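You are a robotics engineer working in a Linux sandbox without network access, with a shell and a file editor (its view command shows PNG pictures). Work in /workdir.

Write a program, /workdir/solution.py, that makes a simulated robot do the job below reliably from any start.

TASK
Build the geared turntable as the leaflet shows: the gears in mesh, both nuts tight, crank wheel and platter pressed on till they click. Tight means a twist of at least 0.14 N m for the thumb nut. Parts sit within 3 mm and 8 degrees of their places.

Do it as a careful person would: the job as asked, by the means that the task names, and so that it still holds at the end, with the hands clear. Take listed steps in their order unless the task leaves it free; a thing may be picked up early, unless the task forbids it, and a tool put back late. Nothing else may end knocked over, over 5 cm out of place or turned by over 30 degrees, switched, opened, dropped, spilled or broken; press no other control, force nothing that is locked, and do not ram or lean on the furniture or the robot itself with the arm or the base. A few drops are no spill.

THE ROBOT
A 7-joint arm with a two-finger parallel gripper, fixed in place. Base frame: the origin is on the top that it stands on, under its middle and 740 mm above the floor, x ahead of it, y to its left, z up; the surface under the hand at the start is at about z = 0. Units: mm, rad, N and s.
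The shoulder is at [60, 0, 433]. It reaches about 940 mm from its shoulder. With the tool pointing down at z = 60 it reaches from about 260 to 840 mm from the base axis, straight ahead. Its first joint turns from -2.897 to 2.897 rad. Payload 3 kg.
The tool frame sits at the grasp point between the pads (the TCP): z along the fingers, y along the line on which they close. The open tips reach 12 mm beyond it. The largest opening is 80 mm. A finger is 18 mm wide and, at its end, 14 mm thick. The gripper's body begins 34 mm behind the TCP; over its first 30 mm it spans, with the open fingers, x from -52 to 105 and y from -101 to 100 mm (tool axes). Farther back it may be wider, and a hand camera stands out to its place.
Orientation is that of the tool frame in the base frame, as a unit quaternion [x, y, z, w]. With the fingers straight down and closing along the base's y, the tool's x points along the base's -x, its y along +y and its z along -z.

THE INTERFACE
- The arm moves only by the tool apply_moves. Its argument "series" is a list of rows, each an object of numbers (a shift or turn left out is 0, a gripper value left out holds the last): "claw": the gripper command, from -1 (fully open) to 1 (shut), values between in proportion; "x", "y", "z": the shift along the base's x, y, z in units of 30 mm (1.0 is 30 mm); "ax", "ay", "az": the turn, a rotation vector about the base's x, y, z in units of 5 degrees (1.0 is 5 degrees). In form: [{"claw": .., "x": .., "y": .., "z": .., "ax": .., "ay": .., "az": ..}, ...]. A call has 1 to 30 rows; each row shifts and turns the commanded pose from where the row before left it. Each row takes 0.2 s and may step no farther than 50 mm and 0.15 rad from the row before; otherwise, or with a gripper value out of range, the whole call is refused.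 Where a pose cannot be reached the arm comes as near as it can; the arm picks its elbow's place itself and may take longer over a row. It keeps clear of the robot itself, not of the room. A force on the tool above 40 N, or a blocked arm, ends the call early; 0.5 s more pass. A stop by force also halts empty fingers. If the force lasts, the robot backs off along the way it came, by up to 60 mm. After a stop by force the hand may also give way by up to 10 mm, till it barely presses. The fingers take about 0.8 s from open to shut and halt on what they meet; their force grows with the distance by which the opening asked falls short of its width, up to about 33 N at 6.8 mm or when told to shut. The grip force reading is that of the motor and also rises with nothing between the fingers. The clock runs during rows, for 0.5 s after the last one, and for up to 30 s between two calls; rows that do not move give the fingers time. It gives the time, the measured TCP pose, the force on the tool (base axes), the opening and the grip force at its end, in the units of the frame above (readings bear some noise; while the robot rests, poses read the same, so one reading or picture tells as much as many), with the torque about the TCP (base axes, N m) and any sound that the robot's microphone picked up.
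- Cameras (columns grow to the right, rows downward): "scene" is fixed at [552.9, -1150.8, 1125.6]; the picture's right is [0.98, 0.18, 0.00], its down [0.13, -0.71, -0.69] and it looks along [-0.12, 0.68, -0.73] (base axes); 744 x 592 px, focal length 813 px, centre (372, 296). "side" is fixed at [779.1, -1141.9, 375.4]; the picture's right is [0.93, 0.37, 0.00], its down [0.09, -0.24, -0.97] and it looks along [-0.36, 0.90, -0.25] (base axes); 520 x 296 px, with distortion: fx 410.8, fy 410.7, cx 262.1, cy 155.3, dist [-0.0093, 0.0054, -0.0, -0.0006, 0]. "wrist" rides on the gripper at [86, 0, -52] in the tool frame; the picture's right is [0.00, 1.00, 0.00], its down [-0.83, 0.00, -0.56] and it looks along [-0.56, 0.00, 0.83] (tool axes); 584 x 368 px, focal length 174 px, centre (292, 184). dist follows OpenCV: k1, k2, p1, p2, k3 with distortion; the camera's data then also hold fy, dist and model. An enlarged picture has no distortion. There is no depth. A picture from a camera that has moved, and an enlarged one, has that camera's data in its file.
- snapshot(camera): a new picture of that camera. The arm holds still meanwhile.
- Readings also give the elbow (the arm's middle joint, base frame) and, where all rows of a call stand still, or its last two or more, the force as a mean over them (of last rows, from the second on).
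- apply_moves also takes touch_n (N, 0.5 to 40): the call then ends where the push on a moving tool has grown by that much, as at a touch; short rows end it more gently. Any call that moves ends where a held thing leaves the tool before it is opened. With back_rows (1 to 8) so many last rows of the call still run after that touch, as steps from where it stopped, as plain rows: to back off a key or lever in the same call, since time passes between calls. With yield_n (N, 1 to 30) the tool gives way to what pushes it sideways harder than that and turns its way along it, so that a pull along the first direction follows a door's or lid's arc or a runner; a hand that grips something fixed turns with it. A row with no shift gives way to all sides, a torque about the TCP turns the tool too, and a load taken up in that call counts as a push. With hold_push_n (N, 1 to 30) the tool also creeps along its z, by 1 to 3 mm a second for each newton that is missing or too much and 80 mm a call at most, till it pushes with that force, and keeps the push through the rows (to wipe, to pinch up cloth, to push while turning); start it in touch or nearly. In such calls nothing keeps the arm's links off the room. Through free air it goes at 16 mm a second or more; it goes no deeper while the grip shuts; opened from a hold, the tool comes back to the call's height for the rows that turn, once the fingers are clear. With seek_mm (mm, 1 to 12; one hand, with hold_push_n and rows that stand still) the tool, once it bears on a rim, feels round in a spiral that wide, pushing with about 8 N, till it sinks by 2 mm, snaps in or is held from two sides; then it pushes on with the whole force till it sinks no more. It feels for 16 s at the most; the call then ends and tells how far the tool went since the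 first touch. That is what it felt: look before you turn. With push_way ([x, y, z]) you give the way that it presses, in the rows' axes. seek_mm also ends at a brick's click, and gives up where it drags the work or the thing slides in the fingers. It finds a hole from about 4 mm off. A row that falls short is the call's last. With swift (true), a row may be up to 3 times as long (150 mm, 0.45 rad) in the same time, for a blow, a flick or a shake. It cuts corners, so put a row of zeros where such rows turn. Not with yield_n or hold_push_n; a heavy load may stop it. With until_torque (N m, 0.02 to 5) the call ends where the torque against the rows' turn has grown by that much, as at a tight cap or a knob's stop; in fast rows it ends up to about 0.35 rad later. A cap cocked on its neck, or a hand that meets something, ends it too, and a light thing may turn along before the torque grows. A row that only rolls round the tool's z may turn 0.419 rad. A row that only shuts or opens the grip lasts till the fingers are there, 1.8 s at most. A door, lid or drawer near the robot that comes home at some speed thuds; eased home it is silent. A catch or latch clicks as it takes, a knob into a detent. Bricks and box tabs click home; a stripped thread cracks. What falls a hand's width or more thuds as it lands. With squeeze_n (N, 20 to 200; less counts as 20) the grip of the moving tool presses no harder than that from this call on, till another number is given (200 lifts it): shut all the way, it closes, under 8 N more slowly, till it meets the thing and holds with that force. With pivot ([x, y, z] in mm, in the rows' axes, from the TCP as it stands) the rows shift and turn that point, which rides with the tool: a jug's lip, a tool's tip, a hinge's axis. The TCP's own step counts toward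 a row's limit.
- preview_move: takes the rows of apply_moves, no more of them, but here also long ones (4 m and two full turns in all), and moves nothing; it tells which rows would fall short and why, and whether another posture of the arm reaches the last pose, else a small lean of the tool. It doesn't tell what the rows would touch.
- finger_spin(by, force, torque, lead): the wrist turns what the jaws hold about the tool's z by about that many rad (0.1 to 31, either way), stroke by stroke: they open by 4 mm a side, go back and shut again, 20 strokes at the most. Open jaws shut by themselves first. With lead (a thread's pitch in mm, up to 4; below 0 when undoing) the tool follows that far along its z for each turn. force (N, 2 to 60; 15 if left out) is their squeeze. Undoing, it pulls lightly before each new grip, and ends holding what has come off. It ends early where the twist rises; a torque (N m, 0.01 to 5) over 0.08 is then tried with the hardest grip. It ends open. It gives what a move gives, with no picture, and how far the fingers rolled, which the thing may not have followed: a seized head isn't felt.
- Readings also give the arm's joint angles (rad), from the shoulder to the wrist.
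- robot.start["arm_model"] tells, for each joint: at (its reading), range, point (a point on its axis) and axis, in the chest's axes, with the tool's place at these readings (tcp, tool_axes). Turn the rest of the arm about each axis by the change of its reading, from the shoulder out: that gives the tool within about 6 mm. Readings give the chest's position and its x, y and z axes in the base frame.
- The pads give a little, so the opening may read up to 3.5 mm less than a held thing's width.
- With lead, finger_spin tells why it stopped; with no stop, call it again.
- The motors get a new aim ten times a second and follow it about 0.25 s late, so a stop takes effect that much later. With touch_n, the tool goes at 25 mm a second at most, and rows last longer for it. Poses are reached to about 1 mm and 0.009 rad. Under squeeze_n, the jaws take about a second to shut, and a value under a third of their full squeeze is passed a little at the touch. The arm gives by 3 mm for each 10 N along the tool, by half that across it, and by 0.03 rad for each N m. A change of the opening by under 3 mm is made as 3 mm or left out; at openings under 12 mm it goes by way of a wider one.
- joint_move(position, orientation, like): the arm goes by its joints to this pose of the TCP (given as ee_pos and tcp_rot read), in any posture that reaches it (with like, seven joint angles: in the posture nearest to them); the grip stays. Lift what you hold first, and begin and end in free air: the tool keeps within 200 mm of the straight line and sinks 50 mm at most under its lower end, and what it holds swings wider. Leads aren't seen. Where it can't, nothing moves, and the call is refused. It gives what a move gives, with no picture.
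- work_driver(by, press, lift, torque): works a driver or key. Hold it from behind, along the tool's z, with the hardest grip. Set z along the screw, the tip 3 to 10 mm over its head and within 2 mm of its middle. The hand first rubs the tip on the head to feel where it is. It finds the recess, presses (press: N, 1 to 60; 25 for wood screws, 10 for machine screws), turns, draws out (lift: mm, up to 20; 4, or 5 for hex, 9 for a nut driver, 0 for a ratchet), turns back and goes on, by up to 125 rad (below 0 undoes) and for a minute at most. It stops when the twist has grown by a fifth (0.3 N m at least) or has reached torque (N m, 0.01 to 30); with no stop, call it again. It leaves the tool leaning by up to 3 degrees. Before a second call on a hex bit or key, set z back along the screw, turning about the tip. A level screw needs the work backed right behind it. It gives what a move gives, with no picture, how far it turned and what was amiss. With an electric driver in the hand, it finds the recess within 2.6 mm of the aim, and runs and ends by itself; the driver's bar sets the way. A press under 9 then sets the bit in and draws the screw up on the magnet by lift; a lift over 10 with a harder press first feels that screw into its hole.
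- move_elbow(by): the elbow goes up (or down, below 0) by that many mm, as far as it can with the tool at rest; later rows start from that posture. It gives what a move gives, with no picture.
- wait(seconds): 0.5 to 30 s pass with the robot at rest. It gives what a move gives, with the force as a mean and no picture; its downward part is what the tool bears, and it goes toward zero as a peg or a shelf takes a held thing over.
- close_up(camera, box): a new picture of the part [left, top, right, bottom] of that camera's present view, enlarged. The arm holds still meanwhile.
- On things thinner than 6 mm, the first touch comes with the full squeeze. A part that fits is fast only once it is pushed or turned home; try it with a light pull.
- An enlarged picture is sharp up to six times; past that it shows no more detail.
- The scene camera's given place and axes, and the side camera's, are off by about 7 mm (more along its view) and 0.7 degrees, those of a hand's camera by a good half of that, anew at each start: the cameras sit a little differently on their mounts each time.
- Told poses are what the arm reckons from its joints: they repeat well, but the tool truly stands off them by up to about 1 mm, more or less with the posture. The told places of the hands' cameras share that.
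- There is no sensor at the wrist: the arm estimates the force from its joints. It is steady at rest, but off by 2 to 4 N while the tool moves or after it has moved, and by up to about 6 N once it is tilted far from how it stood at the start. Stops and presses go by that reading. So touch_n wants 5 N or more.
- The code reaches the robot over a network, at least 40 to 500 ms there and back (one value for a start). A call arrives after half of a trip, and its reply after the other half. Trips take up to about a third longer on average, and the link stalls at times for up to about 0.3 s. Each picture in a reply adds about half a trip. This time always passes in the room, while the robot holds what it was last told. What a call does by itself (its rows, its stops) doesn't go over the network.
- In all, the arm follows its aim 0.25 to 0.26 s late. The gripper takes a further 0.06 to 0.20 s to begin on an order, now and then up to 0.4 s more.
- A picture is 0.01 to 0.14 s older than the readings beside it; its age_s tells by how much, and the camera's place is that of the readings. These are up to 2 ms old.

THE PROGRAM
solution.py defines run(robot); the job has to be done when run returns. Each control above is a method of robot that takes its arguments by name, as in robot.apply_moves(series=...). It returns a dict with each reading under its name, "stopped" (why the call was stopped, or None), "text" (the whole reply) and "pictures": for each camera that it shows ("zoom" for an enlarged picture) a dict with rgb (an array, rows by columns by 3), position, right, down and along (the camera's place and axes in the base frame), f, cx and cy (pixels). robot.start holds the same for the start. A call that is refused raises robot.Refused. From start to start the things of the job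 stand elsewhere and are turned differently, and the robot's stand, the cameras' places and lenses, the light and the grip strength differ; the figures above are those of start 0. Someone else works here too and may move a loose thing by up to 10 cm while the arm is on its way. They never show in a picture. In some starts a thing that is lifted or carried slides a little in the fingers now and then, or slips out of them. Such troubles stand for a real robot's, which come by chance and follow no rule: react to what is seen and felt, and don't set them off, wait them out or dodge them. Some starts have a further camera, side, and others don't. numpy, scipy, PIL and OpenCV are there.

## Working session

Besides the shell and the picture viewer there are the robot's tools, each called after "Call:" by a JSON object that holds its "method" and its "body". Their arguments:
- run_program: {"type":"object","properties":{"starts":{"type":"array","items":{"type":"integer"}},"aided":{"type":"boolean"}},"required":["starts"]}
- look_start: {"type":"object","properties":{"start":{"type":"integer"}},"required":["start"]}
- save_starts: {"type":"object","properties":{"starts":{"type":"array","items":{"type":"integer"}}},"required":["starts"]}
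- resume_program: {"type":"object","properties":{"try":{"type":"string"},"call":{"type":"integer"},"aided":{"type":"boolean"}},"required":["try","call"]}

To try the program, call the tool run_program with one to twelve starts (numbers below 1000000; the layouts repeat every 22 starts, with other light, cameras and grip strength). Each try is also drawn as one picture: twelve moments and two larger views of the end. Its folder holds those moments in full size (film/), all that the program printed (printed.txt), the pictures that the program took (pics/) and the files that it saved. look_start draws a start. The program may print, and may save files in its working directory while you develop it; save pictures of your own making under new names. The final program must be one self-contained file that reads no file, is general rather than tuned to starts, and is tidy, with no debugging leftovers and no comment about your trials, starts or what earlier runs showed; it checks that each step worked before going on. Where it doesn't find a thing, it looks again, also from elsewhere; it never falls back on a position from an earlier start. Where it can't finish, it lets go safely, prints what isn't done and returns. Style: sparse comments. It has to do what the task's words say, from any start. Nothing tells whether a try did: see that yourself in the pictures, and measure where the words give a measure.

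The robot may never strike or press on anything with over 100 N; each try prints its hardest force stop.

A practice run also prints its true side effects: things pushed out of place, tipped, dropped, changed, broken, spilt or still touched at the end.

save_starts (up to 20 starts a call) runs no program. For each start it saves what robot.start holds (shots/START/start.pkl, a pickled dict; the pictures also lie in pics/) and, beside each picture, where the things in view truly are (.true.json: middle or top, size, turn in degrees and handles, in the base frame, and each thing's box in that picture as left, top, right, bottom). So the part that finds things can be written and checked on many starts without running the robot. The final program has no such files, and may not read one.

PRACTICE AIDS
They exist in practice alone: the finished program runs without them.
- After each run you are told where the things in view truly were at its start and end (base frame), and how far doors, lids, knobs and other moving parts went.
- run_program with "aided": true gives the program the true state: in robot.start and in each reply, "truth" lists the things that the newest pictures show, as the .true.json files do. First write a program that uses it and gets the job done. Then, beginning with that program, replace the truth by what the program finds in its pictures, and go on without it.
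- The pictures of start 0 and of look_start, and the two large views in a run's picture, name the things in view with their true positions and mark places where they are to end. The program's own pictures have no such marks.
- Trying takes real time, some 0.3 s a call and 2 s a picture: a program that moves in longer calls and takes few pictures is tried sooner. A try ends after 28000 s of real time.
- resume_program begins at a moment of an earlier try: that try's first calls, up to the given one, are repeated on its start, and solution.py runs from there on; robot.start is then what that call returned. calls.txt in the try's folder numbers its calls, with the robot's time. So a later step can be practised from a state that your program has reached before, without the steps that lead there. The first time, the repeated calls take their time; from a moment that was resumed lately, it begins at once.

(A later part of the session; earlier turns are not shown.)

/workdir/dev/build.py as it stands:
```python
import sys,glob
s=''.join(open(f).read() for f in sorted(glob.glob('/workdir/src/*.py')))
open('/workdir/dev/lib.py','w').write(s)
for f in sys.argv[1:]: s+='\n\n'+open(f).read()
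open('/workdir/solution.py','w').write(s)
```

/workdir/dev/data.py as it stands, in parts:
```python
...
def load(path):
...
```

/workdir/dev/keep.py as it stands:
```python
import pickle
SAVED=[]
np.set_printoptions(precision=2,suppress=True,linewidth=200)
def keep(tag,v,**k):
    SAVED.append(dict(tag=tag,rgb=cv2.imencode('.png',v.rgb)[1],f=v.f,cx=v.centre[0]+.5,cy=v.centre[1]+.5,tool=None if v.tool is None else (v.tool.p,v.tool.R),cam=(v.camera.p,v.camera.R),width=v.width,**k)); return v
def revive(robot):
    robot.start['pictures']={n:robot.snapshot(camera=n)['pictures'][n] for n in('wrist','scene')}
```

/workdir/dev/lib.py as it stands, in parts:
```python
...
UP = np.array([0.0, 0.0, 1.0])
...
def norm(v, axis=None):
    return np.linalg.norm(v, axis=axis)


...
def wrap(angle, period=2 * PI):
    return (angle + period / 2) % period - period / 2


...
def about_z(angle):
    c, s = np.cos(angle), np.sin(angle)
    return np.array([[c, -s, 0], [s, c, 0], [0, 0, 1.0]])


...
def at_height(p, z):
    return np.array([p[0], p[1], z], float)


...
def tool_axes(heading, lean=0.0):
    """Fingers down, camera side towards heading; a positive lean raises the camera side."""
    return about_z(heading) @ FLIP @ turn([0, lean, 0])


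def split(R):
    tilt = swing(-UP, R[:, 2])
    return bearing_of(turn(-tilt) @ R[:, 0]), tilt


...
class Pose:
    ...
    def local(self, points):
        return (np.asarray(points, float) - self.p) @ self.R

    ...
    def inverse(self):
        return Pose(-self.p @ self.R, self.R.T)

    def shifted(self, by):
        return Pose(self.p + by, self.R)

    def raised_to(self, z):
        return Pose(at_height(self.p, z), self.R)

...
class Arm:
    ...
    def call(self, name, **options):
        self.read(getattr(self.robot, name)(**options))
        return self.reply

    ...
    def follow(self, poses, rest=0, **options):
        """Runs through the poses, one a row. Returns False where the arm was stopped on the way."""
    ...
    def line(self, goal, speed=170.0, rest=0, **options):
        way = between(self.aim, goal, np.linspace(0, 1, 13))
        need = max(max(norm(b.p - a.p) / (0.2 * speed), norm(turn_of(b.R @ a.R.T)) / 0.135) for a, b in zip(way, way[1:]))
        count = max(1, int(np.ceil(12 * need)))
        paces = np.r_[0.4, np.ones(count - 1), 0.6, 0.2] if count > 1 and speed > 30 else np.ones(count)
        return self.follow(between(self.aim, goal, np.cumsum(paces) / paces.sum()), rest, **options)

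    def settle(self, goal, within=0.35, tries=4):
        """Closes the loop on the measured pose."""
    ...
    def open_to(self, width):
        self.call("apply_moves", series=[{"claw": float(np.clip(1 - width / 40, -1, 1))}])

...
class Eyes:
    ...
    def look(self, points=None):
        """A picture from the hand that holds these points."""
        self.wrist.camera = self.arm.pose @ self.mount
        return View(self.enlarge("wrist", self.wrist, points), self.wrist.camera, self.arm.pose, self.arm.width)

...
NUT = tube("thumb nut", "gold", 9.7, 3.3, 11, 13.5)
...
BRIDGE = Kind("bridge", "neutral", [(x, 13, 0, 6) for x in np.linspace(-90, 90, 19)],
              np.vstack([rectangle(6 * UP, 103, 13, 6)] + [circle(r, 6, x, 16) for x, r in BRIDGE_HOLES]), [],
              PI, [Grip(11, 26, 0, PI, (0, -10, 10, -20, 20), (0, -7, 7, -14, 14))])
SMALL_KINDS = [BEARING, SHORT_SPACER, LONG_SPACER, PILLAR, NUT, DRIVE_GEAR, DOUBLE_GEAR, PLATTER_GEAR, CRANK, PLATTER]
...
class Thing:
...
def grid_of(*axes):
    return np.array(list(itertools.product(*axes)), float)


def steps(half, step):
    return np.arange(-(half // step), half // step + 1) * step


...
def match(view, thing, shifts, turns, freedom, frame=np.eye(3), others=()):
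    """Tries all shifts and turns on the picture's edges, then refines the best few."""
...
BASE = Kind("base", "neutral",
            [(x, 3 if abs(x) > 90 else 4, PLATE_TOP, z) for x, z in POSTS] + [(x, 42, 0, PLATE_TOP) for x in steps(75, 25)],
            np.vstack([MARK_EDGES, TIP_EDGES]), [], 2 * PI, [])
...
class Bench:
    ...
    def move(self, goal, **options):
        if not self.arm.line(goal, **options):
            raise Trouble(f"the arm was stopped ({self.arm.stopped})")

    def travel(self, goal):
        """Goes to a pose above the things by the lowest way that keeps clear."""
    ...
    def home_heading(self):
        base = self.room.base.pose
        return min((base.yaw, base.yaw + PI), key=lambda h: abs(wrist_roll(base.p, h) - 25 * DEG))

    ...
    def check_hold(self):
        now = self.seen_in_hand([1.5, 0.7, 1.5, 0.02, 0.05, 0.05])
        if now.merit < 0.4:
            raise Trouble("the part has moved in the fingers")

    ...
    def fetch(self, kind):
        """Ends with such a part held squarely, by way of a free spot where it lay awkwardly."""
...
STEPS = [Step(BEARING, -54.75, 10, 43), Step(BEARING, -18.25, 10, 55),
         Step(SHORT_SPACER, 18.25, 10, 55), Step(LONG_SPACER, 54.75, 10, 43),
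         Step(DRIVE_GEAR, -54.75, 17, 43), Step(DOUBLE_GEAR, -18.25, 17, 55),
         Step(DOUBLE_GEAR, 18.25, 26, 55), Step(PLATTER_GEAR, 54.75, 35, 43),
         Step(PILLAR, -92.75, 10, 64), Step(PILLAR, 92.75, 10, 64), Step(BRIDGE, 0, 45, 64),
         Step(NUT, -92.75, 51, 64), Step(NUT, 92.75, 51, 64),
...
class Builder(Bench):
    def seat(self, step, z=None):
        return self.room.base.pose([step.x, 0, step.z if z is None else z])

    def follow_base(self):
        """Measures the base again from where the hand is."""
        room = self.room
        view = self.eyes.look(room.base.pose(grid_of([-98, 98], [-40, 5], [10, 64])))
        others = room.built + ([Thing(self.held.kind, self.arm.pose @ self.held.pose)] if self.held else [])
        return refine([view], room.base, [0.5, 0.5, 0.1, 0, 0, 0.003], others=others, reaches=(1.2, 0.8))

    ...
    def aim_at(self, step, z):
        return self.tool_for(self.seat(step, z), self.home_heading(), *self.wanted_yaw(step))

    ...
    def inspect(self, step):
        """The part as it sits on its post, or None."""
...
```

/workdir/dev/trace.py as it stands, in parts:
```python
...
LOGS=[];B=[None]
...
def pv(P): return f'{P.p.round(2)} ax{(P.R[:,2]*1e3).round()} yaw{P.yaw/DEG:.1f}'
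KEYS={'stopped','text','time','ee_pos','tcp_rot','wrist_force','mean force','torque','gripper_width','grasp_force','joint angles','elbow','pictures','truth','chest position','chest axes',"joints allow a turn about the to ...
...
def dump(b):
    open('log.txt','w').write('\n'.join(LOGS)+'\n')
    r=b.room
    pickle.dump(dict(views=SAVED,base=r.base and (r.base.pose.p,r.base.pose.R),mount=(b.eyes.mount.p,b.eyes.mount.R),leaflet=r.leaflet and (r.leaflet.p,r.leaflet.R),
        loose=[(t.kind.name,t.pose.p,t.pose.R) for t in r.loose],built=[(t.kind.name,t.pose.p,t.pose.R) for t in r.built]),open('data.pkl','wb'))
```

```bash
cd /workdir; grep -v "  hand\|  base" runs/018_start2/log.txt | cut -c1-330
```

```text
[40 v16] CAL [-3.24 -3.28  3.38] [  2.82   8.23 -18.11] base [551.19 227.1   -0.51] ax[   0.    0. 1000.] yaw-134.2
[54 v38] SURVEY leaflet [803.77 140.14   0.  ] n=15 crawh:0.80 thunu:0.75 plage:0.61 thunu:0.77 lonsp:0.78 plapl:0.88 drige:0.68 bribr:0.78 douge:0.80 douge:0.64 thrbe:0.84 pilpi:0.77 pilpi:0.89 thrbe:0.78 shosp:0.84
[60 v40] LINEUP thrust bearing [312.55 -79.66  -0.09] ax[   0.    0. 1000.] yaw0.0 m0.76 lean0 plainTrue
[112 v45] PROFILE thrust bearing 42.5:1/1 39.8:1/0 39.8:6/2 38.5:8/2 38.0:12/4 37.4:16/6 35.9:18/9 34.2:19/9 31.2:19/8 29.5:20/6 26.6:19/6 23.8:18/5 21.8:19/6 19.7:20/6 16.6:19/6 14.2:19/7 12.0:20/7 10.5:19/8 10.2:19/8
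[118 v46] INSPECT thrust bearing [-54.98   0.43  10.65] ax[   0.    0. 1000.] yaw0.0 m0.81
[124 v49] LINEUP thrust bearing [285.35  50.22  -0.05] ax[   0.    0. 1000.] yaw0.0 m0.85 lean0 plainTrue
[135 v49] apply_moves None {'out of reach, approached as far as the arm can': 'row 1 (row 1: joint 6 at its end (1 is at the shoulder); short by 3.0 mm and 0.0 rad)'} p[288.3  51.6  15.3] F[-0.1  1.   1.5] w31.9
[186 v54] PROFILE thrust bearing 54.6:0/1 51.5:-0/0 51.5:5/3 50.5:7/2 50.0:12/6 49.2:16/7 48.1:18/7 46.0:20/7 44.0:20/8 41.7:21/9 39.3:21/8 37.1:21/9 34.3:21/10 32.4:22/10 30.1:21/8 27.0:21/7 25.0:20/4 22.7:20/6 19.7:21/6 18.0:19/6 15.0:20/6 12.6:21/7 10.5:22/7 10.0:22/7
[192 v55] INSPECT thrust bearing [-18.32   0.1   11.41] ax[   0.    0. 1000.] yaw0.0 m0.78
[196 v57] LINEUP short spacer [496.01 316.1   -0.04] ax[   0.    0. 1000.] yaw0.0 m0.80 lean0 plainTrue
[247 v62] PROFILE short spacer 54.7:1/1 52.4:1/1 50.1:1/0 47.5:0/1 45.0:0/0 43.1:1/2 40.2:0/1 37.9:0/1 35.7:1/3 32.9:0/0 30.7:1/1 28.5:2/2 25.8:0/1 23.4:-1/0 21.0:-0/1 18.8:1/2 16.2:0/1 13.8:0/0 11.5:1/1 10.3:1/1
[253 v63] INSPECT short spacer [18.35 -0.39 10.1 ] ax[   0.    0. 1000.] yaw0.0 m0.88
[258 v65] LINEUP long spacer [485.35 -72.61  -0.12] ax[   0.    0. 1000.] yaw0.0 m0.84 lean0 plainTrue
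[304 v70] PROFILE long spacer 43.5:1/1 41.1:3/1 38.5:1/1 36.5:2/3 34.3:3/4 31.7:3/4 28.3:3/3 25.9:3/3 24.1:3/3 21.5:2/3 19.6:3/2 17.3:3/2 14.7:2/1 12.2:2/3 9.8:1/1
[310 v71] INSPECT long spacer [54.57 -0.58  9.17] ax[   0.    0. 1000.] yaw0.0 m0.79
[314 v74] LINEUP drive gear [469.47 358.88  -0.12] ax[   0.    0. 1000.] yaw39.0 m0.81 lean0 plainTrue
[354 v79] PROFILE drive gear 42.6:-0/1 40.1:1/1 37.6:0/1 35.1:1/1 32.8:0/1 30.7:0/2 28.1:1/2 25.7:0/1 23.3:-0/1 20.7:1/1 18.7:0/0 16.9:0/1
[360 v80] INSPECT drive gear [-55.07   0.33  16.83] ax[   0.    0. 1000.] yaw37.7 m0.79
[364 v82] LINEUP double gear [421.28 292.34  -0.34] ax[   0.    0. 1000.] yaw13.5 m0.81 lean0 plainTrue
[412 v87] PROFILE double gear 54.7:0/1 52.3:1/1 50.2:2/3 47.8:2/3 45.1:1/1 43.0:1/1 40.7:1/2 38.5:2/2 35.0:1/0 33.7:2/2 31.3:-0/2 27.7:1/1 26.7:2/1 23.8:2/2 21.5:1/1 19.1:2/1 17.5:3/1 17.4:5/1
[418 v88] INSPECT double gear [-18.38   0.24  17.18] ax[   0.    0. 1000.] yaw18.8 m0.83
[422 v90] LINEUP double gear [661.42 470.01  -0.28] ax[   0.    0. 1000.] yaw5.7 m0.81 lean0 plainTrue
[465 v95] PROFILE double gear 54.9:0/1 52.3:0/1 50.0:-0/1 47.5:0/1 45.0:1/1 42.5:0/1 40.1:-0/0 37.8:-0/0 35.6:-0/1 32.8:-0/1 30.6:-1/1 28.0:-1/2 26.5:-1/1 25.4:0/1
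[471 v96] INSPECT double gear [18.    0.02 25.03] ax[   0.    0. 1000.] yaw16.9 m0.81
[475 v98] LINEUP platter gear [764.27 287.04  -0.24] ax[   0.    0. 1000.] yaw58.1 m0.80 lean0 plainTrue
[507 v103] PROFILE platter gear 42.5:0/0 40.2:2/1 38.2:1/1 35.9:1/0 34.8:1/1
[513 v104] INSPECT platter gear [54.55 -0.67 33.88] ax[   0.    0. 1000.] yaw17.7 m0.81
[518 v107] LINEUP pillar [342.99   0.22  -0.13] ax[   0.    0. 1000.] yaw0.0 m0.87 lean0 plainTrue
[570 v112] PROFILE pillar 63.5:0/2 61.1:0/1 58.8:0/1 56.4:0/1 54.0:0/1 51.6:1/1 49.3:-0/1 47.1:-0/2 44.4:0/0 42.1:1/1 39.4:0/1 37.4:0/1 35.0:1/1 32.7:1/2 30.4:1/1 28.1:1/1 25.7:0/2 23.1:0/2 21.0:1/1 19.1:1/2 15.9:-1/2 13.5:1/2 11.2:0/1 10.1:0/1
[576 v113] INSPECT pillar [-92.92   0.44   9.47] ax[   0.    0. 1000.] yaw0.0 m0.86
[581 v116] LINEUP pillar [285.89 146.43  -0.13] ax[   0.    0. 1000.] yaw0.0 m0.88 lean0 plainTrue
[639 v121] PROFILE pillar 63.9:1/1 62.7:3/1 59.1:1/1 56.6:2/0 54.3:1/1 51.8:1/1 49.4:1/0 47.2:2/0 44.4:1/1 42.3:1/1 39.7:1/1 37.0:0/1 34.8:1/1 32.4:0/1 30.4:1/1 27.9:1/0 25.1:0/1 22.8:2/1 20.8:1/0 18.1:1/1 16.1:1/1 13.8:2/0 10.5:1/0 10.6:1/0 9.5:1/1
[645 v122] INSPECT pillar [92.48 -0.4   9.88] ax[   0.    0. 1000.] yaw0.0 m0.73
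[648 v125] LINEUP bridge [652.63 155.89  11.81] ax[   0.    0. 1000.] yaw54.0 m0.81 lean0 plainTrue
[682 v130] PROFILE bridge 63.8:0/1 60.8:1/0 58.8:1/1 56.6:1/1 53.6:1/2 51.5:2/1 48.8:2/2 46.9:1/2 44.8:1/1
[688 v131] INSPECT bridge [-0.45  0.31 44.56] ax[   0.    0. 1000.] yaw-0.0 m0.78
```

View /workdir/runs/018_start2/film.png

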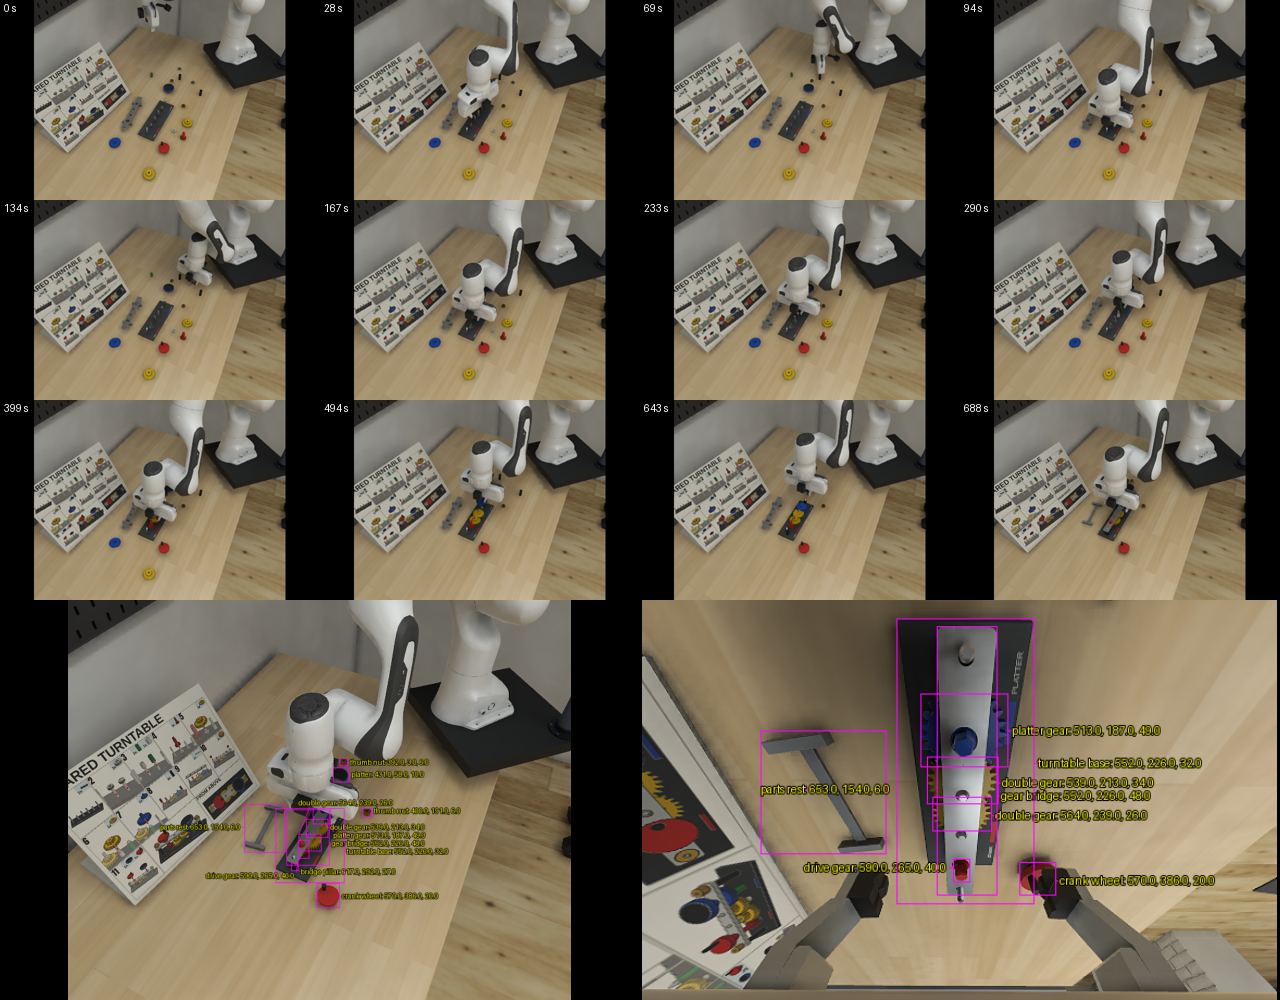

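```bash
cd /workdir && tail -3 runs/018_start2/calls.txt | cut -c1-200; cat > dev/state.py <<'E'
import sys,pickle,numpy as np
d=pickle.load(open(sys.argv[1]+'/data.pkl','rb'))
def P(t): return f'Pose(np.array({t[-2].tolist()}),np.array({t[-1].tolist()}))'
s='def restore(robot):\n    revive(robot); b=B[0]=Builder(robot); r=b.room; K={k.name:k for k in SMALL_KINDS+[BRIDGE]}\n'
s+=f"    b.eyes.mount={P(d['mount'])}\n    r.base=Thing(BASE,{P(d['base'])})\n    r.leaflet={P(d['leaflet'])}\n"
for key in('loose','built'):
    s+=f"    r.{key}=["+','.join(f'Thing(K[{t[0]!r}],{P(t)})' for t in d[key])+']\n'
s+='    return b\n'
open('/workdir/dev/st.py','w').write(s)
E
python3 dev/state.py runs/018_start2
cat > dev/exp4.py <<'E'
def run(robot):
    b=restore(robot); arm=b.arm
    try:
        step=STEPS[11]
        b.fetch(NUT)
        b.travel(b.aim_at(step, step.entry + 14)); b.check_hold(); b.follow_base()
        over=b.aim_at(step, step.entry + 2); b.move(over,speed=40,rest=2); arm.settle(over)
        off=arm.pose.p[2]-(step.entry+2); f0=arm.force.copy()
        for k in range(16):
            arm.follow([arm.aim.shifted(-1*UP)],2); F=arm.force-f0
            print(f'{arm.pose.p[2]-off:.1f} {F}')
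            if F[2]>6: break
        r=arm.call('finger_spin',by=6.28,force=15,torque=0.2,lead=1.0); print(r['text'][:900]); print(f'{arm.pose.p[2]-off:.1f}')
        print(b.inspect(step).pose.p)
    except Exception: print(traceback.format_exc()[-700:])
    print('\n'.join(LOGS[-8:])); dump(b)
E
python3 dev/build.py dev/keep.py dev/trace.py dev/st.py dev/exp4.py
```

```text
600 686.6 s apply_moves
601 687.8 s apply_moves
602 687.9 s close_up
```

Call:
{"method": "resume_program", "body": {"try": "runs/018_start2", "call": 602}}

```text
start 2: the program ran to its end; ended at 757 s after 41 calls; force stops 0; side effects: none; picture: runs/019_start2/film.png
truly, at the start (base frame, mm): thrust bearing middle [313.0, -81.0, 4.0], turned -108.0 degrees; bridge pillar middle [344.0, 0.0, 18.0], turned 110.0 degrees; thrust bearing middle [285.0, 50.0, 4.0], turned -83.0 degrees; bridge pillar middle [286.0, 146.0, 18.0], turned -153.0 degrees; short spacer middle [497.0, 315.0, 8.0], turned -12.0 degrees; long spacer middle [486.0, -74.0, 13.0], turned -139.0 degrees; drive gear middle [470.0, 358.0, 24.0], turned -82.0 degrees; double gear middle [662.0, 469.0, 9.0], turned -55.0 degrees; double gear middle [422.0, 291.0, 9.0], turned -47.0 degrees; platter gear middle [764.0, 286.0, 15.0], turned -3.0 degrees; gear bridge middle [653.0, 154.0, 15.0], turned -127.0 degrees; thumb nut middle [392.0, 3.0, 6.0], turned -45.0 degrees; thumb nut middle [400.0, 191.0, 6.0], turned 145.0 degrees; crank wheel middle [570.0, 386.0, 20.0], turned -77.0 degrees; platter middle [431.0, 58.0, 10.0], turned 2.0 degrees; parts rest middle [653.0, 154.0, 6.0], turned -127.0 degrees
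truly, at the end (base frame, mm): bridge pillar middle [616.0, 292.0, 27.0], turned 124.0 degrees; thrust bearing middle [565.0, 239.0, 14.0], turned -66.0 degrees; bridge pillar middle [486.0, 160.0, 27.0], turned -158.0 degrees; short spacer middle [539.0, 213.0, 18.0], turned -57.0 degrees; long spacer middle [513.0, 187.0, 22.0], turned -109.0 degrees; drive gear middle [590.0, 265.0, 40.0], turned -97.0 degrees; double gear middle [539.0, 213.0, 34.0], turned -58.0 degrees; double gear middle [564.0, 239.0, 26.0], turned -56.0 degrees; platter gear middle [513.0, 187.0, 49.0], turned 3.0 degrees; gear bridge middle [552.0, 226.0, 48.0], turned -135.0 degrees; thumb nut middle [617.0, 292.0, 61.0], turned 158.0 degrees; crank wheel middle [570.0, 386.0, 20.0], turned -77.0 degrees; platter middle [431.0, 58.0, 10.0], turned 2.0 degrees; turntable base middle [551.0, 226.0, 32.0], turned -135.0 degrees; parts rest middle [653.0, 154.0, 6.0], turned -127.0 degrees; leaflet middle [856.0, 67.0, 133.0], turned -143.0 degrees
64.8 [0.38 0.33 0.56]
64.0 [0.37 0.14 0.02]
63.5 [-0.05  0.1   0.48]
62.3 [1.01 0.37 0.49]
61.2 [0.75 0.   1.54]
60.0 [0.07 0.38 0.93]
58.9 [0.46 0.92 0.54]
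57.7 [0.41 1.19 1.66]
57.7 [0.39 1.24 1.81]
56.6 [1.01 1.65 0.34]
56.5 [-0.69  0.61  3.73]
56.5 [-1.75  0.02  6.06]
time: 756.8
ee_pos: [616.2, 293.0, 67.5]
tcp_rot: [-0.387, 0.922, -0.001, 0.0]
wrist_force: [-0.1, 0.8, 0.8]
mean force: [-0.24, 0.87, 0.76]
torque: [-0.08, 0.15, 0.0]
gripper_width: 31.3
grasp_force: 0.1
joint angles: [0.387, 0.857, 0.093, 1.813, -0.155, 0.478, -0.208]
elbow: [328.0, 118.1, 578.0]
chest position: [0.0, 0.1, 433.0]
chest axes: [[1.0, 0.0, 0.0], [0.0, 1.0, 0.0], [0.0, 0.0, 1.0]]
fingers rolled: 6.283
strokes: 4
54.4
[616.44 293.62  54.59]
[692 v2] LINEUP thumb nut [399.95 192.19  -0.08] ax[   0.    0. 1000.] yaw0.0 m0.78 lean0 plainTrue
[706 v4]   hand [-0.27  0.31 13.84] ax[   -5.     2. -1000.] yaw-149.6 m0.80 was [-0.31  0.   13.8 ] w18.9
[709 v5]   hand [-1.14  0.36 14.35] ax[   -4.     1. -1000.] yaw-149.6 m0.77 was [-0.27  0.31 13.84] w18.9
[712 v6]   hand [-0.85  0.35 14.21] ax[   -8.     2. -1000.] yaw-149.6 m0.79 was [-0.27  0.31 13.84] w18.9
[712 v7]   base [-0.22  1.18 -0.01] ax[   0.    0. 1000.] yaw0.0 m0.75
[757 v7] finger_spin None {'fingers rolled': 6.283, 'strokes': 4} p[616.2 293.   67.5] F[-0.24  0.87  0.76] w31.3
[757 v8] INSPECT thumb nut [-93.18   0.34  55.1 ] ax[   0.    0. 1000.] yaw0.0 m0.62
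```

```bash
cd /workdir && python3 dev/state.py runs/019_start2; tail -3 runs/019_start2/calls.txt; cat > dev/exp4.py <<'E'
def show(r): print({a:b for a,b in r.items() if a not in KEYS},r['stopped'],r['ee_pos'],r.get('mean force'),r['torque'],r['gripper_width'],r['time'])
def run(robot):
    b=restore(robot); arm=b.arm
    try:
        step=STEPS[11]
        for k in range(5):
            r=arm.call('finger_spin',by=12.56,force=15,torque=0.2,lead=1.0); show(r)
            print(b.room.base.pose.local(b.inspect(step).pose.p))
            if r['fingers rolled']<12: break
        print(r['text'][-500:])
    except Exception: print(traceback.format_exc()[-700:])
    dump(b)
E
python3 dev/build.py dev/keep.py dev/trace.py dev/st.py dev/exp4.py
```

```text
641 729.1 s apply_moves
642 756.8 s finger_spin
643 757.0 s close_up
```

Call:
{"method": "resume_program", "body": {"try": "runs/019_start2", "call": 643}}

```text
start 2: the program ran to its end; ended at 964 s after 10 calls; force stops 0; side effects: none; picture: runs/020_start2/film.png
truly, at the start (base frame, mm): thrust bearing middle [313.0, -81.0, 4.0], turned -108.0 degrees; bridge pillar middle [344.0, 0.0, 18.0], turned 110.0 degrees; thrust bearing middle [285.0, 50.0, 4.0], turned -83.0 degrees; bridge pillar middle [286.0, 146.0, 18.0], turned -153.0 degrees; short spacer middle [497.0, 315.0, 8.0], turned -12.0 degrees; long spacer middle [486.0, -74.0, 13.0], turned -139.0 degrees; drive gear middle [470.0, 358.0, 24.0], turned -82.0 degrees; double gear middle [662.0, 469.0, 9.0], turned -55.0 degrees; double gear middle [422.0, 291.0, 9.0], turned -47.0 degrees; platter gear middle [764.0, 286.0, 15.0], turned -3.0 degrees; gear bridge middle [653.0, 154.0, 15.0], turned -127.0 degrees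; thumb nut middle [392.0, 3.0, 6.0], turned -45.0 degrees; thumb nut middle [400.0, 191.0, 6.0], turned 145.0 degrees; crank wheel middle [570.0, 386.0, 20.0], turned -77.0 degrees; platter middle [431.0, 58.0, 10.0], turned 2.0 degrees; parts rest middle [653.0, 154.0, 6.0], turned -127.0 degrees
truly, at the end (base frame, mm): bridge pillar middle [617.0, 291.0, 27.0], turned 120.0 degrees; drive gear middle [591.0, 264.0, 40.0], turned -102.0 degrees; double gear middle [539.0, 213.0, 34.0], turned -59.0 degrees; double gear middle [565.0, 238.0, 26.0], turned -56.0 degrees; platter gear middle [513.0, 187.0, 49.0], turned 2.0 degrees; gear bridge middle [551.0, 226.0, 47.0], turned -135.0 degrees; thumb nut middle [618.0, 291.0, 56.0], turned -16.0 degrees; crank wheel middle [570.0, 386.0, 20.0], turned -77.0 degrees; platter middle [431.0, 58.0, 10.0], turned 2.0 degrees; turntable base middle [552.0, 226.0, 32.0], turned -135.0 degrees; parts rest middle [653.0, 154.0, 6.0], turned -127.0 degrees; leaflet middle [856.0, 67.0, 133.0], turned -143.0 degrees
{'fingers rolled': 12.566, 'strokes': 6} None [616.1, 292.7, 63.8] [-0.83, 1.28, 1.56] [-0.13, 0.1, -0.14] 31.3 807.5
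[-93.07   0.38  53.45]
{'fingers rolled': 12.566, 'strokes': 6} None [617.2, 292.7, 63.1] [0.41, 0.58, 0.67] [-0.04, 0.15, -0.05] 31.1 858.0
[-93.06   1.    51.55]
{'fingers rolled': 12.566, 'strokes': 6} None [616.8, 293.9, 62.9] [-0.04, 1.72, 1.21] [-0.29, 0.15, -0.01] 31.1 913.1
[-93.09  -0.02  50.57]
{'fingers rolled': 7.557, 'strokes': 6} the twist at the wrist rose to the torque asked for [618.0, 292.3, 63.3] [0.09, 1.34, 0.43] [-0.14, -0.01, -0.19] 31.1 964.2
[-92.49   0.78  51.24]
time: 964.2
ee_pos: [618.0, 292.3, 63.3]
tcp_rot: [-0.218, 0.976, -0.003, -0.011]
wrist_force: [0.1, 1.4, 0.3]
mean force: [0.09, 1.34, 0.43]
torque: [-0.14, -0.01, -0.19]
gripper_width: 31.1
grasp_force: 0.1
joint angles: [0.4, 0.873, 0.08, 1.785, -0.131, 0.51, 0.127]
elbow: [329.0, 121.0, 572.9]
chest position: [0.0, 0.1, 433.0]
chest axes: [[1.0, 0.0, 0.0], [0.0, 1.0, 0.0], [0.0, 0.0, 1.0]]
fingers rolled: 7.557
strokes: 6
stopped: the twist at the wrist rose to the torque asked for
```

```bash
cd /workdir && python3 dev/state.py runs/020_start2; tail -3 runs/020_start2/calls.txt; cat > dev/exp4.py <<'E'
def show(r): print({a:b for a,b in r.items() if a not in KEYS},r['stopped'],r['ee_pos'],r.get('mean force'),r['torque'],r['gripper_width'],r['time'])
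def run(robot):
    b=restore(robot); arm=b.arm
    try:
        step=STEPS[11]
        print([t for t in robot.snapshot(camera='wrist')['truth'] if 'nut' in str(t) or 'base' in str(t)])
        r=arm.call('wait',seconds=1); show(r)
        arm.open_to(0); r=arm.call('wait',seconds=1); show(r)
        y0=split(arm.pose.R)[0]
        for d in [-.02]*8+[.02]*16:
            arm.follow([Pose(arm.aim.p,about_z(d)@arm.aim.R)],3); print(f'{wrap(split(arm.aim.R)[0]-y0):.3f} {wrap(split(arm.pose.R)[0]-y0):.3f}',arm.reply['torque'],arm.force)
        print([t for t in robot.snapshot(camera='wrist')['truth'] if 'nut' in str(t) or 'base' in str(t)])
    except Exception: print(traceback.format_exc()[-700:])
    dump(b)
E
python3 dev/build.py dev/keep.py dev/trace.py dev/st.py dev/exp4.py
```

```text
651 913.2 s close_up
652 964.2 s finger_spin
653 964.3 s close_up
```

Call:
{"method": "resume_program", "body": {"try": "runs/020_start2", "call": 653, "aided": true}}

```text
start 2: the program ran to its end; ended at 1005 s after 31 calls; force stops 0; side effects: tt nut1 is still touched; picture: runs/021_start2/film.png
truly, at the start (base frame, mm): thrust bearing middle [313.0, -81.0, 4.0], turned -108.0 degrees; bridge pillar middle [344.0, 0.0, 18.0], turned 110.0 degrees; thrust bearing middle [285.0, 50.0, 4.0], turned -83.0 degrees; bridge pillar middle [286.0, 146.0, 18.0], turned -153.0 degrees; short spacer middle [497.0, 315.0, 8.0], turned -12.0 degrees; long spacer middle [486.0, -74.0, 13.0], turned -139.0 degrees; drive gear middle [470.0, 358.0, 24.0], turned -82.0 degrees; double gear middle [662.0, 469.0, 9.0], turned -55.0 degrees; double gear middle [422.0, 291.0, 9.0], turned -47.0 degrees; platter gear middle [764.0, 286.0, 15.0], turned -3.0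 degrees; gear bridge middle [653.0, 154.0, 15.0], turned -127.0 degrees; thumb nut middle [392.0, 3.0, 6.0], turned -45.0 degrees; thumb nut middle [400.0, 191.0, 6.0], turned 145.0 degrees; crank wheel middle [570.0, 386.0, 20.0], turned -77.0 degrees; platter middle [431.0, 58.0, 10.0], turned 2.0 degrees; parts rest middle [653.0, 154.0, 6.0], turned -127.0 degrees
truly, at the end (base frame, mm): bridge pillar middle [618.0, 291.0, 27.0], turned 120.0 degrees; drive gear middle [591.0, 264.0, 40.0], turned -101.0 degrees; double gear middle [539.0, 213.0, 34.0], turned -59.0 degrees; double gear middle [565.0, 238.0, 26.0], turned -56.0 degrees; platter gear middle [513.0, 187.0, 49.0], turned 2.0 degrees; gear bridge middle [552.0, 225.0, 47.0], turned -135.0 degrees; thumb nut middle [618.0, 291.0, 56.0], turned -14.0 degrees; crank wheel middle [570.0, 386.0, 20.0], turned -77.0 degrees; turntable base middle [552.0, 226.0, 32.0], turned -135.0 degrees; parts rest middle [653.0, 154.0, 6.0], turned -127.0 degrees; leaflet middle [856.0, 67.0, 133.0], turned -143.0 degrees
[{'name': 'thumb nut', 'centre': [618.0, 291.0, 56.0], 'size': [20.0, 20.0, 11.0], 'yaw': -16.0, 'tilt': 0, 'foot_top_z': [50.0, 61.0]}, {'name': 'turntable base', 'centre': [552.0, 226.0, 32.0], 'size': [224.0, 80.0, 64.0], 'yaw': -135.0, 'tilt': 0, 'foot_top_z': [0.0, 64.0]}]
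{} None [618.0, 292.2, 63.3] [0.08, 1.28, 0.4] [-0.16, 0.0, -0.19] 31.1 966.5
{} None [617.9, 292.3, 63.3] [-0.21, 1.4, 0.69] [-0.23, -0.08, -0.22] 18.7 969.1
-0.024 -0.021 [-0.32, 0.01, 0.23] [0.6  1.09 0.59]
-0.044 -0.049 [-0.08, 0.04, 0.01] [0.9  1.02 1.53]
-0.064 -0.066 [-0.13, 0.23, 0.08] [0.95 1.64 1.4 ]
-0.084 -0.084 [-0.11, 0.12, 0.16] [ 0.9   1.42 -1.41]
-0.104 -0.106 [-0.22, 0.11, 0.21] [ 0.68  1.64 -2.39]
-0.124 -0.122 [-0.23, 0.14, 0.1] [ 0.67  0.85 -1.94]
-0.144 -0.145 [-0.14, 0.34, 0.04] [ 1.4   0.97 -1.91]
-0.164 -0.165 [-0.22, 0.23, 0.05] [ 0.75  0.96 -1.81]
-0.144 -0.147 [-0.22, 0.14, -0.08] [ 0.71  0.98 -2.17]
-0.124 -0.129 [-0.23, 0.13, -0.11] [ 0.59  1.76 -2.18]
-0.104 -0.110 [-0.04, 0.09, 0.03] [ 0.01  1.81 -2.4 ]
-0.084 -0.090 [-0.05, 0.29, 0.0] [-1.35 -0.93 -1.33]
-0.064 -0.072 [0.11, 0.26, -0.11] [ 0.03  0.62 -2.23]
-0.044 -0.049 [0.09, 0.28, -0.22] [ 0.55  0.63 -0.94]
-0.024 -0.029 [-0.07, 0.17, -0.13] [ 1.61  1.47 -2.69]
-0.004 -0.011 [0.09, 0.06, -0.14] [ 0.65  1.33 -3.  ]
0.016 0.012 [-0.11, 0.17, 0.06] [ 0.82  1.86 -2.31]
0.036 0.029 [0.15, 0.06, 0.12] [0.95 0.91 1.03]
0.056 0.047 [0.01, 0.13, -0.04] [ 0.    1.14 -1.09]
0.076 0.070 [0.05, 0.01, -0.19] [0.27 1.1  0.38]
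0.096 0.090 [-0.08, 0.15, -0.22] [-1.03  1.73  0.53]
0.116 0.107 [-0.03, 0.03, -0.11] [0.1  2.04 0.64]
0.136 0.128 [-0.06, 0.1, -0.12] [0.17 1.76 0.57]
0.156 0.147 [0.05, 0.21, -0.27] [-1.69  2.28  1.04]
[{'name': 'thumb nut', 'centre': [618.0, 291.0, 56.0], 'size': [20.0, 20.0, 11.0], 'yaw': -14.0, 'tilt': 0, 'foot_top_z': [50.0, 61.0]}, {'name': 'turntable base', 'centre': [552.0, 226.0, 32.0], 'size': [224.0, 80.0, 64.0], 'yaw': -135.0, 'tilt': 0, 'foot_top_z': [0.0, 64.0]}]
```

```bash
cd /workdir && cat > dev/exp4.py <<'E'
def show(r): print({a:b for a,b in r.items() if a not in KEYS},r['stopped'],r['ee_pos'],r['torque'],r['time'])
def tr(robot): print([(t['name'][:5],t['centre'],t['yaw']) for t in robot.snapshot(camera='wrist')['truth'] if 'nut' in str(t) or 'base' in str(t) or 'pillar' in str(t)])
def run(robot):
    b=restore(robot); arm=b.arm
    try:
        tr(robot)
        for q in (0.2,0.2,0.25,0.3,0.35,0.4,0.5,0.7):
            r=arm.call('finger_spin',by=3,force=15,torque=q,lead=1.0); print(q,end=' '); show(r); tr(robot)
    except Exception: print(traceback.format_exc()[-700:])
    dump(b)
E
python3 dev/build.py dev/keep.py dev/trace.py dev/st.py dev/exp4.py
```

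```text
(no output)
```

Call:
{"method": "resume_program", "body": {"try": "runs/020_start2", "call": 653, "aided": true}}

```text
start 2: the program ran to its end; ended at 1198 s after 19 calls; force stops 0; side effects: none; picture: runs/022_start2/film.png
truly, at the start (base frame, mm): thrust bearing middle [313.0, -81.0, 4.0], turned -108.0 degrees; bridge pillar middle [344.0, 0.0, 18.0], turned 110.0 degrees; thrust bearing middle [285.0, 50.0, 4.0], turned -83.0 degrees; bridge pillar middle [286.0, 146.0, 18.0], turned -153.0 degrees; short spacer middle [497.0, 315.0, 8.0], turned -12.0 degrees; long spacer middle [486.0, -74.0, 13.0], turned -139.0 degrees; drive gear middle [470.0, 358.0, 24.0], turned -82.0 degrees; double gear middle [662.0, 469.0, 9.0], turned -55.0 degrees; double gear middle [422.0, 291.0, 9.0], turned -47.0 degrees; platter gear middle [764.0, 286.0, 15.0], turned -3.0 degrees; gear bridge middle [653.0, 154.0, 15.0], turned -127.0 degrees; thumb nut middle [392.0, 3.0, 6.0], turned -45.0 degrees; thumb nut middle [400.0, 191.0, 6.0], turned 145.0 degrees; crank wheel middle [570.0, 386.0, 20.0], turned -77.0 degrees; platter middle [431.0, 58.0, 10.0], turned 2.0 degrees; parts rest middle [653.0, 154.0, 6.0], turned -127.0 degrees
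truly, at the end (base frame, mm): thrust bearing middle [593.0, 262.0, 13.0], turned -45.0 degrees; bridge pillar middle [620.0, 288.0, 27.0], turned 119.0 degrees; bridge pillar middle [485.0, 159.0, 27.0], turned -160.0 degrees; long spacer middle [514.0, 186.0, 22.0], turned -111.0 degrees; drive gear middle [593.0, 261.0, 40.0], turned -113.0 degrees; double gear middle [540.0, 211.0, 34.0], turned -60.0 degrees; double gear middle [566.0, 236.0, 26.0], turned -53.0 degrees; platter gear middle [513.0, 186.0, 49.0], turned 1.0 degrees; gear bridge middle [553.0, 224.0, 47.0], turned -136.0 degrees; thumb nut middle [620.0, 288.0, 56.0], turned -36.0 degrees; crank wheel middle [570.0, 386.0, 20.0], turned -77.0 degrees; turntable base middle [553.0, 224.0, 32.0], turned -136.0 degrees; parts rest middle [653.0, 154.0, 6.0], turned -127.0 degrees; leaflet middle [856.0, 67.0, 133.0], turned -143.0 degrees
[('bridg', [617.0, 291.0, 27.0], 120.0), ('thumb', [618.0, 291.0, 56.0], -16.0), ('turnt', [552.0, 226.0, 32.0], -135.0)]
0.2 {'fingers rolled': 3.002, 'strokes': 3} None [617.3, 291.2, 63.2] [-0.18, 0.16, -0.01] 983.0
[('bridg', [618.0, 291.0, 27.0], 120.0), ('thumb', [618.0, 291.0, 56.0], -16.0), ('turnt', [552.0, 226.0, 32.0], -135.0)]
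0.2 {'fingers rolled': 1.833, 'strokes': 4} the twist at the wrist rose to the torque asked for [620.1, 290.6, 62.6] [-0.25, 0.12, 0.04] 1015.9
[('bridg', [617.0, 291.0, 27.0], 120.0), ('thumb', [618.0, 291.0, 55.0], -30.0), ('turnt', [552.0, 225.0, 32.0], -135.0)]
0.25 {'fingers rolled': 3.002, 'strokes': 3} None [618.8, 288.4, 63.4] [0.03, 0.0, -0.12] 1042.5
[('bridg', [618.0, 289.0, 27.0], 120.0), ('bridg', [485.0, 159.0, 27.0], -159.0), ('thumb', [392.0, 3.0, 6.0], -45.0), ('thumb', [619.0, 289.0, 56.0], -36.0), ('turnt', [552.0, 224.0, 32.0], -136.0)]
0.3 {'fingers rolled': 3.002, 'strokes': 4} None [619.6, 288.1, 63.9] [-0.22, 0.04, -0.09] 1069.7
[('bridg', [619.0, 287.0, 27.0], 119.0), ('bridg', [485.0, 159.0, 27.0], -160.0), ('thumb', [392.0, 3.0, 6.0], -45.0), ('thumb', [620.0, 287.0, 56.0], -36.0), ('turnt', [553.0, 223.0, 32.0], -136.0)]
0.35 {'fingers rolled': 3.002, 'strokes': 6} None [618.9, 289.2, 64.3] [-0.03, -0.14, -0.11] 1112.6
[('bridg', [620.0, 288.0, 27.0], 119.0), ('thumb', [620.0, 288.0, 56.0], -36.0), ('turnt', [553.0, 224.0, 32.0], -136.0)]
0.4 {'fingers rolled': 3.002, 'strokes': 3} None [620.0, 288.5, 64.2] [-0.03, 0.18, -0.17] 1130.8
[('bridg', [620.0, 288.0, 27.0], 119.0), ('bridg', [485.0, 159.0, 27.0], -160.0), ('thumb', [392.0, 3.0, 6.0], -45.0), ('thumb', [620.0, 288.0, 56.0], -36.0), ('turnt', [553.0, 224.0, 32.0], -136.0)]
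0.5 {'fingers rolled': 3.002, 'strokes': 5} None [619.5, 288.7, 64.4] [-0.11, 0.02, -0.02] 1164.4
[('bridg', [620.0, 288.0, 27.0], 119.0), ('thumb', [620.0, 288.0, 56.0], -36.0), ('turnt', [553.0, 224.0, 32.0], -136.0)]
0.7 {'fingers rolled': 2.304, 'strokes': 5} it turns too hard, or the strokes slip, at about 0.50 N m [619.9, 288.9, 64.3] [-0.32, 0.06, -0.08] 1198.1
[('bridg', [620.0, 288.0, 27.0], 119.0), ('bridg', [485.0, 159.0, 27.0], -160.0), ('thumb', [620.0, 288.0, 56.0], -36.0), ('turnt', [553.0, 224.0, 32.0], -136.0)]
```

```bash
cd /workdir && python3 dev/state.py runs/020_start2; tail -2 runs/022_start2/calls.txt; cat > dev/exp4.py <<'E'
def show(r): print({a:b for a,b in r.items() if a not in KEYS},r['stopped'],r['ee_pos'],r['torque'],r['time'])
def tr(robot): print([(t['name'][:5],t['centre'],t['yaw']) for t in robot.snapshot(camera='wrist').get('truth',[]) if 'nut' in str(t) or 'base' in str(t)])
def rebase(b):
    b.travel(Pose(at_height(b.room.base.pose.p,125),tool_axes(b.home_heading())))
    v=b.eyes.look(b.room.base.pose(grid_of([-110, 110], [-45, 45], [10, 64])))
    old=b.room.base.pose
    f=match(v,b.room.base,grid_of(steps(6,.6),steps(6,.6),[0]),grid_of([0],[0],steps(.05,.005)),[1,1,.1,0,0,.01],others=b.room.built)
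    print('base',pv(old.inverse()@f.pose),f.merit); b.room.base=f
    for t in b.room.built: t.pose=f.pose@old.inverse()@t.pose
def run(robot):
    b=restore(robot); arm=b.arm
    try:
        b.move(arm.aim.raised_to(110)); arm.open_to(80); rebase(b)
        step=STEPS[12]
        b.fetch(NUT)
        b.travel(b.aim_at(step, step.entry + 14)); b.check_hold(); b.follow_base()
        over=b.aim_at(step, step.entry + 2); b.move(over,speed=40,rest=2); arm.settle(over)
        arm.line(b.aim_at(step,53),speed=5,touch_n=6); show(arm.reply)
        b.held=None
        for k in range(4):
            r=arm.call('finger_spin',by=25,force=25,torque=0.25,lead=0.9); show(r); tr(robot)
            if r['stopped']: break
        for k in range(3):
            r=arm.call('finger_spin',by=1.5,force=60,torque=0.33,lead=0.1); show(r); tr(robot)
        arm.aim=arm.pose
        b.move(arm.aim.raised_to(110)); arm.open_to(80); rebase(b)
    except Exception: print(traceback.format_exc()[-700:])
    dump(b)
E
python3 dev/build.py dev/keep.py dev/trace.py dev/st.py dev/exp4.py
```

```text
671 1198.1 s finger_spin
672 1198.2 s snapshot
```

Call:
{"method": "resume_program", "body": {"try": "runs/020_start2", "call": 653, "aided": true}}

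```text
start 2: the program ran to its end; ended at 1250 s after 50 calls; force stops 0; side effects: none; picture: runs/023_start2/film.png
truly, at the start (base frame, mm): thrust bearing middle [313.0, -81.0, 4.0], turned -108.0 degrees; bridge pillar middle [344.0, 0.0, 18.0], turned 110.0 degrees; thrust bearing middle [285.0, 50.0, 4.0], turned -83.0 degrees; bridge pillar middle [286.0, 146.0, 18.0], turned -153.0 degrees; short spacer middle [497.0, 315.0, 8.0], turned -12.0 degrees; long spacer middle [486.0, -74.0, 13.0], turned -139.0 degrees; drive gear middle [470.0, 358.0, 24.0], turned -82.0 degrees; double gear middle [662.0, 469.0, 9.0], turned -55.0 degrees; double gear middle [422.0, 291.0, 9.0], turned -47.0 degrees; platter gear middle [764.0, 286.0, 15.0], turned -3.0 degrees; gear bridge middle [653.0, 154.0, 15.0], turned -127.0 degrees; thumb nut middle [392.0, 3.0, 6.0], turned -45.0 degrees; thumb nut middle [400.0, 191.0, 6.0], turned 145.0 degrees; crank wheel middle [570.0, 386.0, 20.0], turned -77.0 degrees; platter middle [431.0, 58.0, 10.0], turned 2.0 degrees; parts rest middle [653.0, 154.0, 6.0], turned -127.0 degrees
truly, at the end (base frame, mm): bridge pillar middle [616.0, 289.0, 27.0], turned 120.0 degrees; drive gear middle [590.0, 263.0, 40.0], turned -96.0 degrees; double gear middle [538.0, 212.0, 34.0], turned -54.0 degrees; double gear middle [563.0, 237.0, 26.0], turned -60.0 degrees; platter gear middle [511.0, 186.0, 49.0], turned -2.0 degrees; gear bridge middle [550.0, 224.0, 47.0], turned -136.0 degrees; thumb nut middle [484.0, 159.0, 56.0], turned 153.0 degrees; thumb nut middle [617.0, 290.0, 56.0], turned -12.0 degrees; crank wheel middle [570.0, 386.0, 20.0], turned -77.0 degrees; platter middle [431.0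, 58.0, 10.0], turned 2.0 degrees; turntable base middle [550.0, 224.0, 32.0], turned -135.0 degrees; parts rest middle [653.0, 154.0, 6.0], turned -127.0 degrees; leaflet middle [856.0, 67.0, 133.0], turned -143.0 degrees
base [0.2  0.35 0.03] ax[   0.    0. 1000.] yaw-0.2 0.4184131281995997
{'stopped in row 12': "the force on the tool changed by as much as was asked; the commanded pose now lies on the row's line, as far along as the tool got"} stopped in row 12: the force on the tool changed by as much as was asked; the commanded pose now lies on the row's line, as far along as the tool got [485.6, 160.2, 70.2] [-0.15, 0.17, -0.09] 999.2
{'fingers rolled': 18.675, 'strokes': 7} None [485.2, 159.7, 64.8] [-0.05, 0.08, 0.05] 1062.4
[('thumb', [486.0, 159.0, 59.0], 0.0), ('thumb', [618.0, 291.0, 56.0], -16.0), ('turnt', [552.0, 225.0, 32.0], -135.0)]
{'fingers rolled': 15.708, 'strokes': 6} None [486.2, 160.7, 62.9] [0.09, 0.01, -0.07] 1123.1
[('thumb', [486.0, 159.0, 56.0], -172.0), ('thumb', [617.0, 291.0, 56.0], -15.0), ('turnt', [552.0, 225.0, 32.0], -135.0)]
{'fingers rolled': 13.352, 'strokes': 7} the twist at the wrist rose to the torque asked for [483.8, 160.2, 62.8] [0.0, 0.24, -0.21] 1193.9
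[('thumb', [484.0, 159.0, 56.0], -139.0), ('thumb', [617.0, 290.0, 56.0], -13.0), ('turnt', [551.0, 225.0, 32.0], -135.0)]
{'fingers rolled': 1.501, 'strokes': 2} None [484.5, 159.3, 63.4] [-0.16, 0.16, 0.06] 1202.8
[('thumb', [484.0, 159.0, 56.0], -139.0), ('thumb', [617.0, 290.0, 56.0], -13.0), ('turnt', [550.0, 224.0, 32.0], -135.0)]
{'fingers rolled': 1.501, 'strokes': 3} None [483.9, 160.0, 63.0] [0.05, 0.05, -0.18] 1219.4
[('thumb', [484.0, 159.0, 56.0], -139.0), ('thumb', [617.0, 290.0, 56.0], -13.0), ('turnt', [550.0, 224.0, 32.0], -135.0)]
{'fingers rolled': 1.501, 'strokes': 2} None [483.5, 159.0, 63.5] [0.15, 0.15, -0.05] 1242.0
[('thumb', [484.0, 159.0, 56.0], 153.0), ('thumb', [617.0, 290.0, 56.0], -12.0), ('turnt', [550.0, 224.0, 32.0], -135.0)]
base [ 1.85 -0.29 -0.08] ax[   0.    0. 1000.] yaw-0.2 0.49445585882040205
```

```bash
cd /workdir; python3 dev/state.py runs/023_start2; tail -2 runs/023_start2/calls.txt; cat > dev/exp4.py <<'E'
def nut(robot,p):
    t=min([t for t in robot.snapshot(camera='wrist').get('truth',[]) if 'nut' in t['name']],key=lambda t:norm(t['centre']-p)); return t['yaw'],t['centre'][2]
def run(robot):
    b=restore(robot); arm=b.arm
    try:
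        step=STEPS[11]; h=b.home_heading()
        g=Pose(b.seat(step,64.5),tool_axes(h)); b.travel(g.raised_to(100)); arm.open_to(32); b.move(g,speed=40,rest=2); arm.settle(g)
        print(nut(robot,g.p))
        for k in range(6):
            arm.open_to(0); q=[]
            for j in range(6):
                arm.follow([Pose(arm.aim.p,about_z(-.25)@arm.aim.R)]); q.append(arm.reply['torque'][2])
            print(k,'w',arm.width,arm.reply['grasp_force'],q,round(np.mean(q),2),nut(robot,g.p),arm.force)
            arm.open_to(30); q=[]
            for j in range(6):
                arm.follow([Pose(arm.aim.p,about_z(.25)@arm.aim.R)]); q.append(arm.reply['torque'][2])
            print('  free',q,round(np.mean(q),2))
    except Exception: print(traceback.format_exc()[-700:])
    dump(b)
E
python3 dev/build.py dev/keep.py dev/trace.py dev/st.py dev/exp4.py
```

```text
702 1249.9 s apply_moves
703 1250.0 s close_up
```

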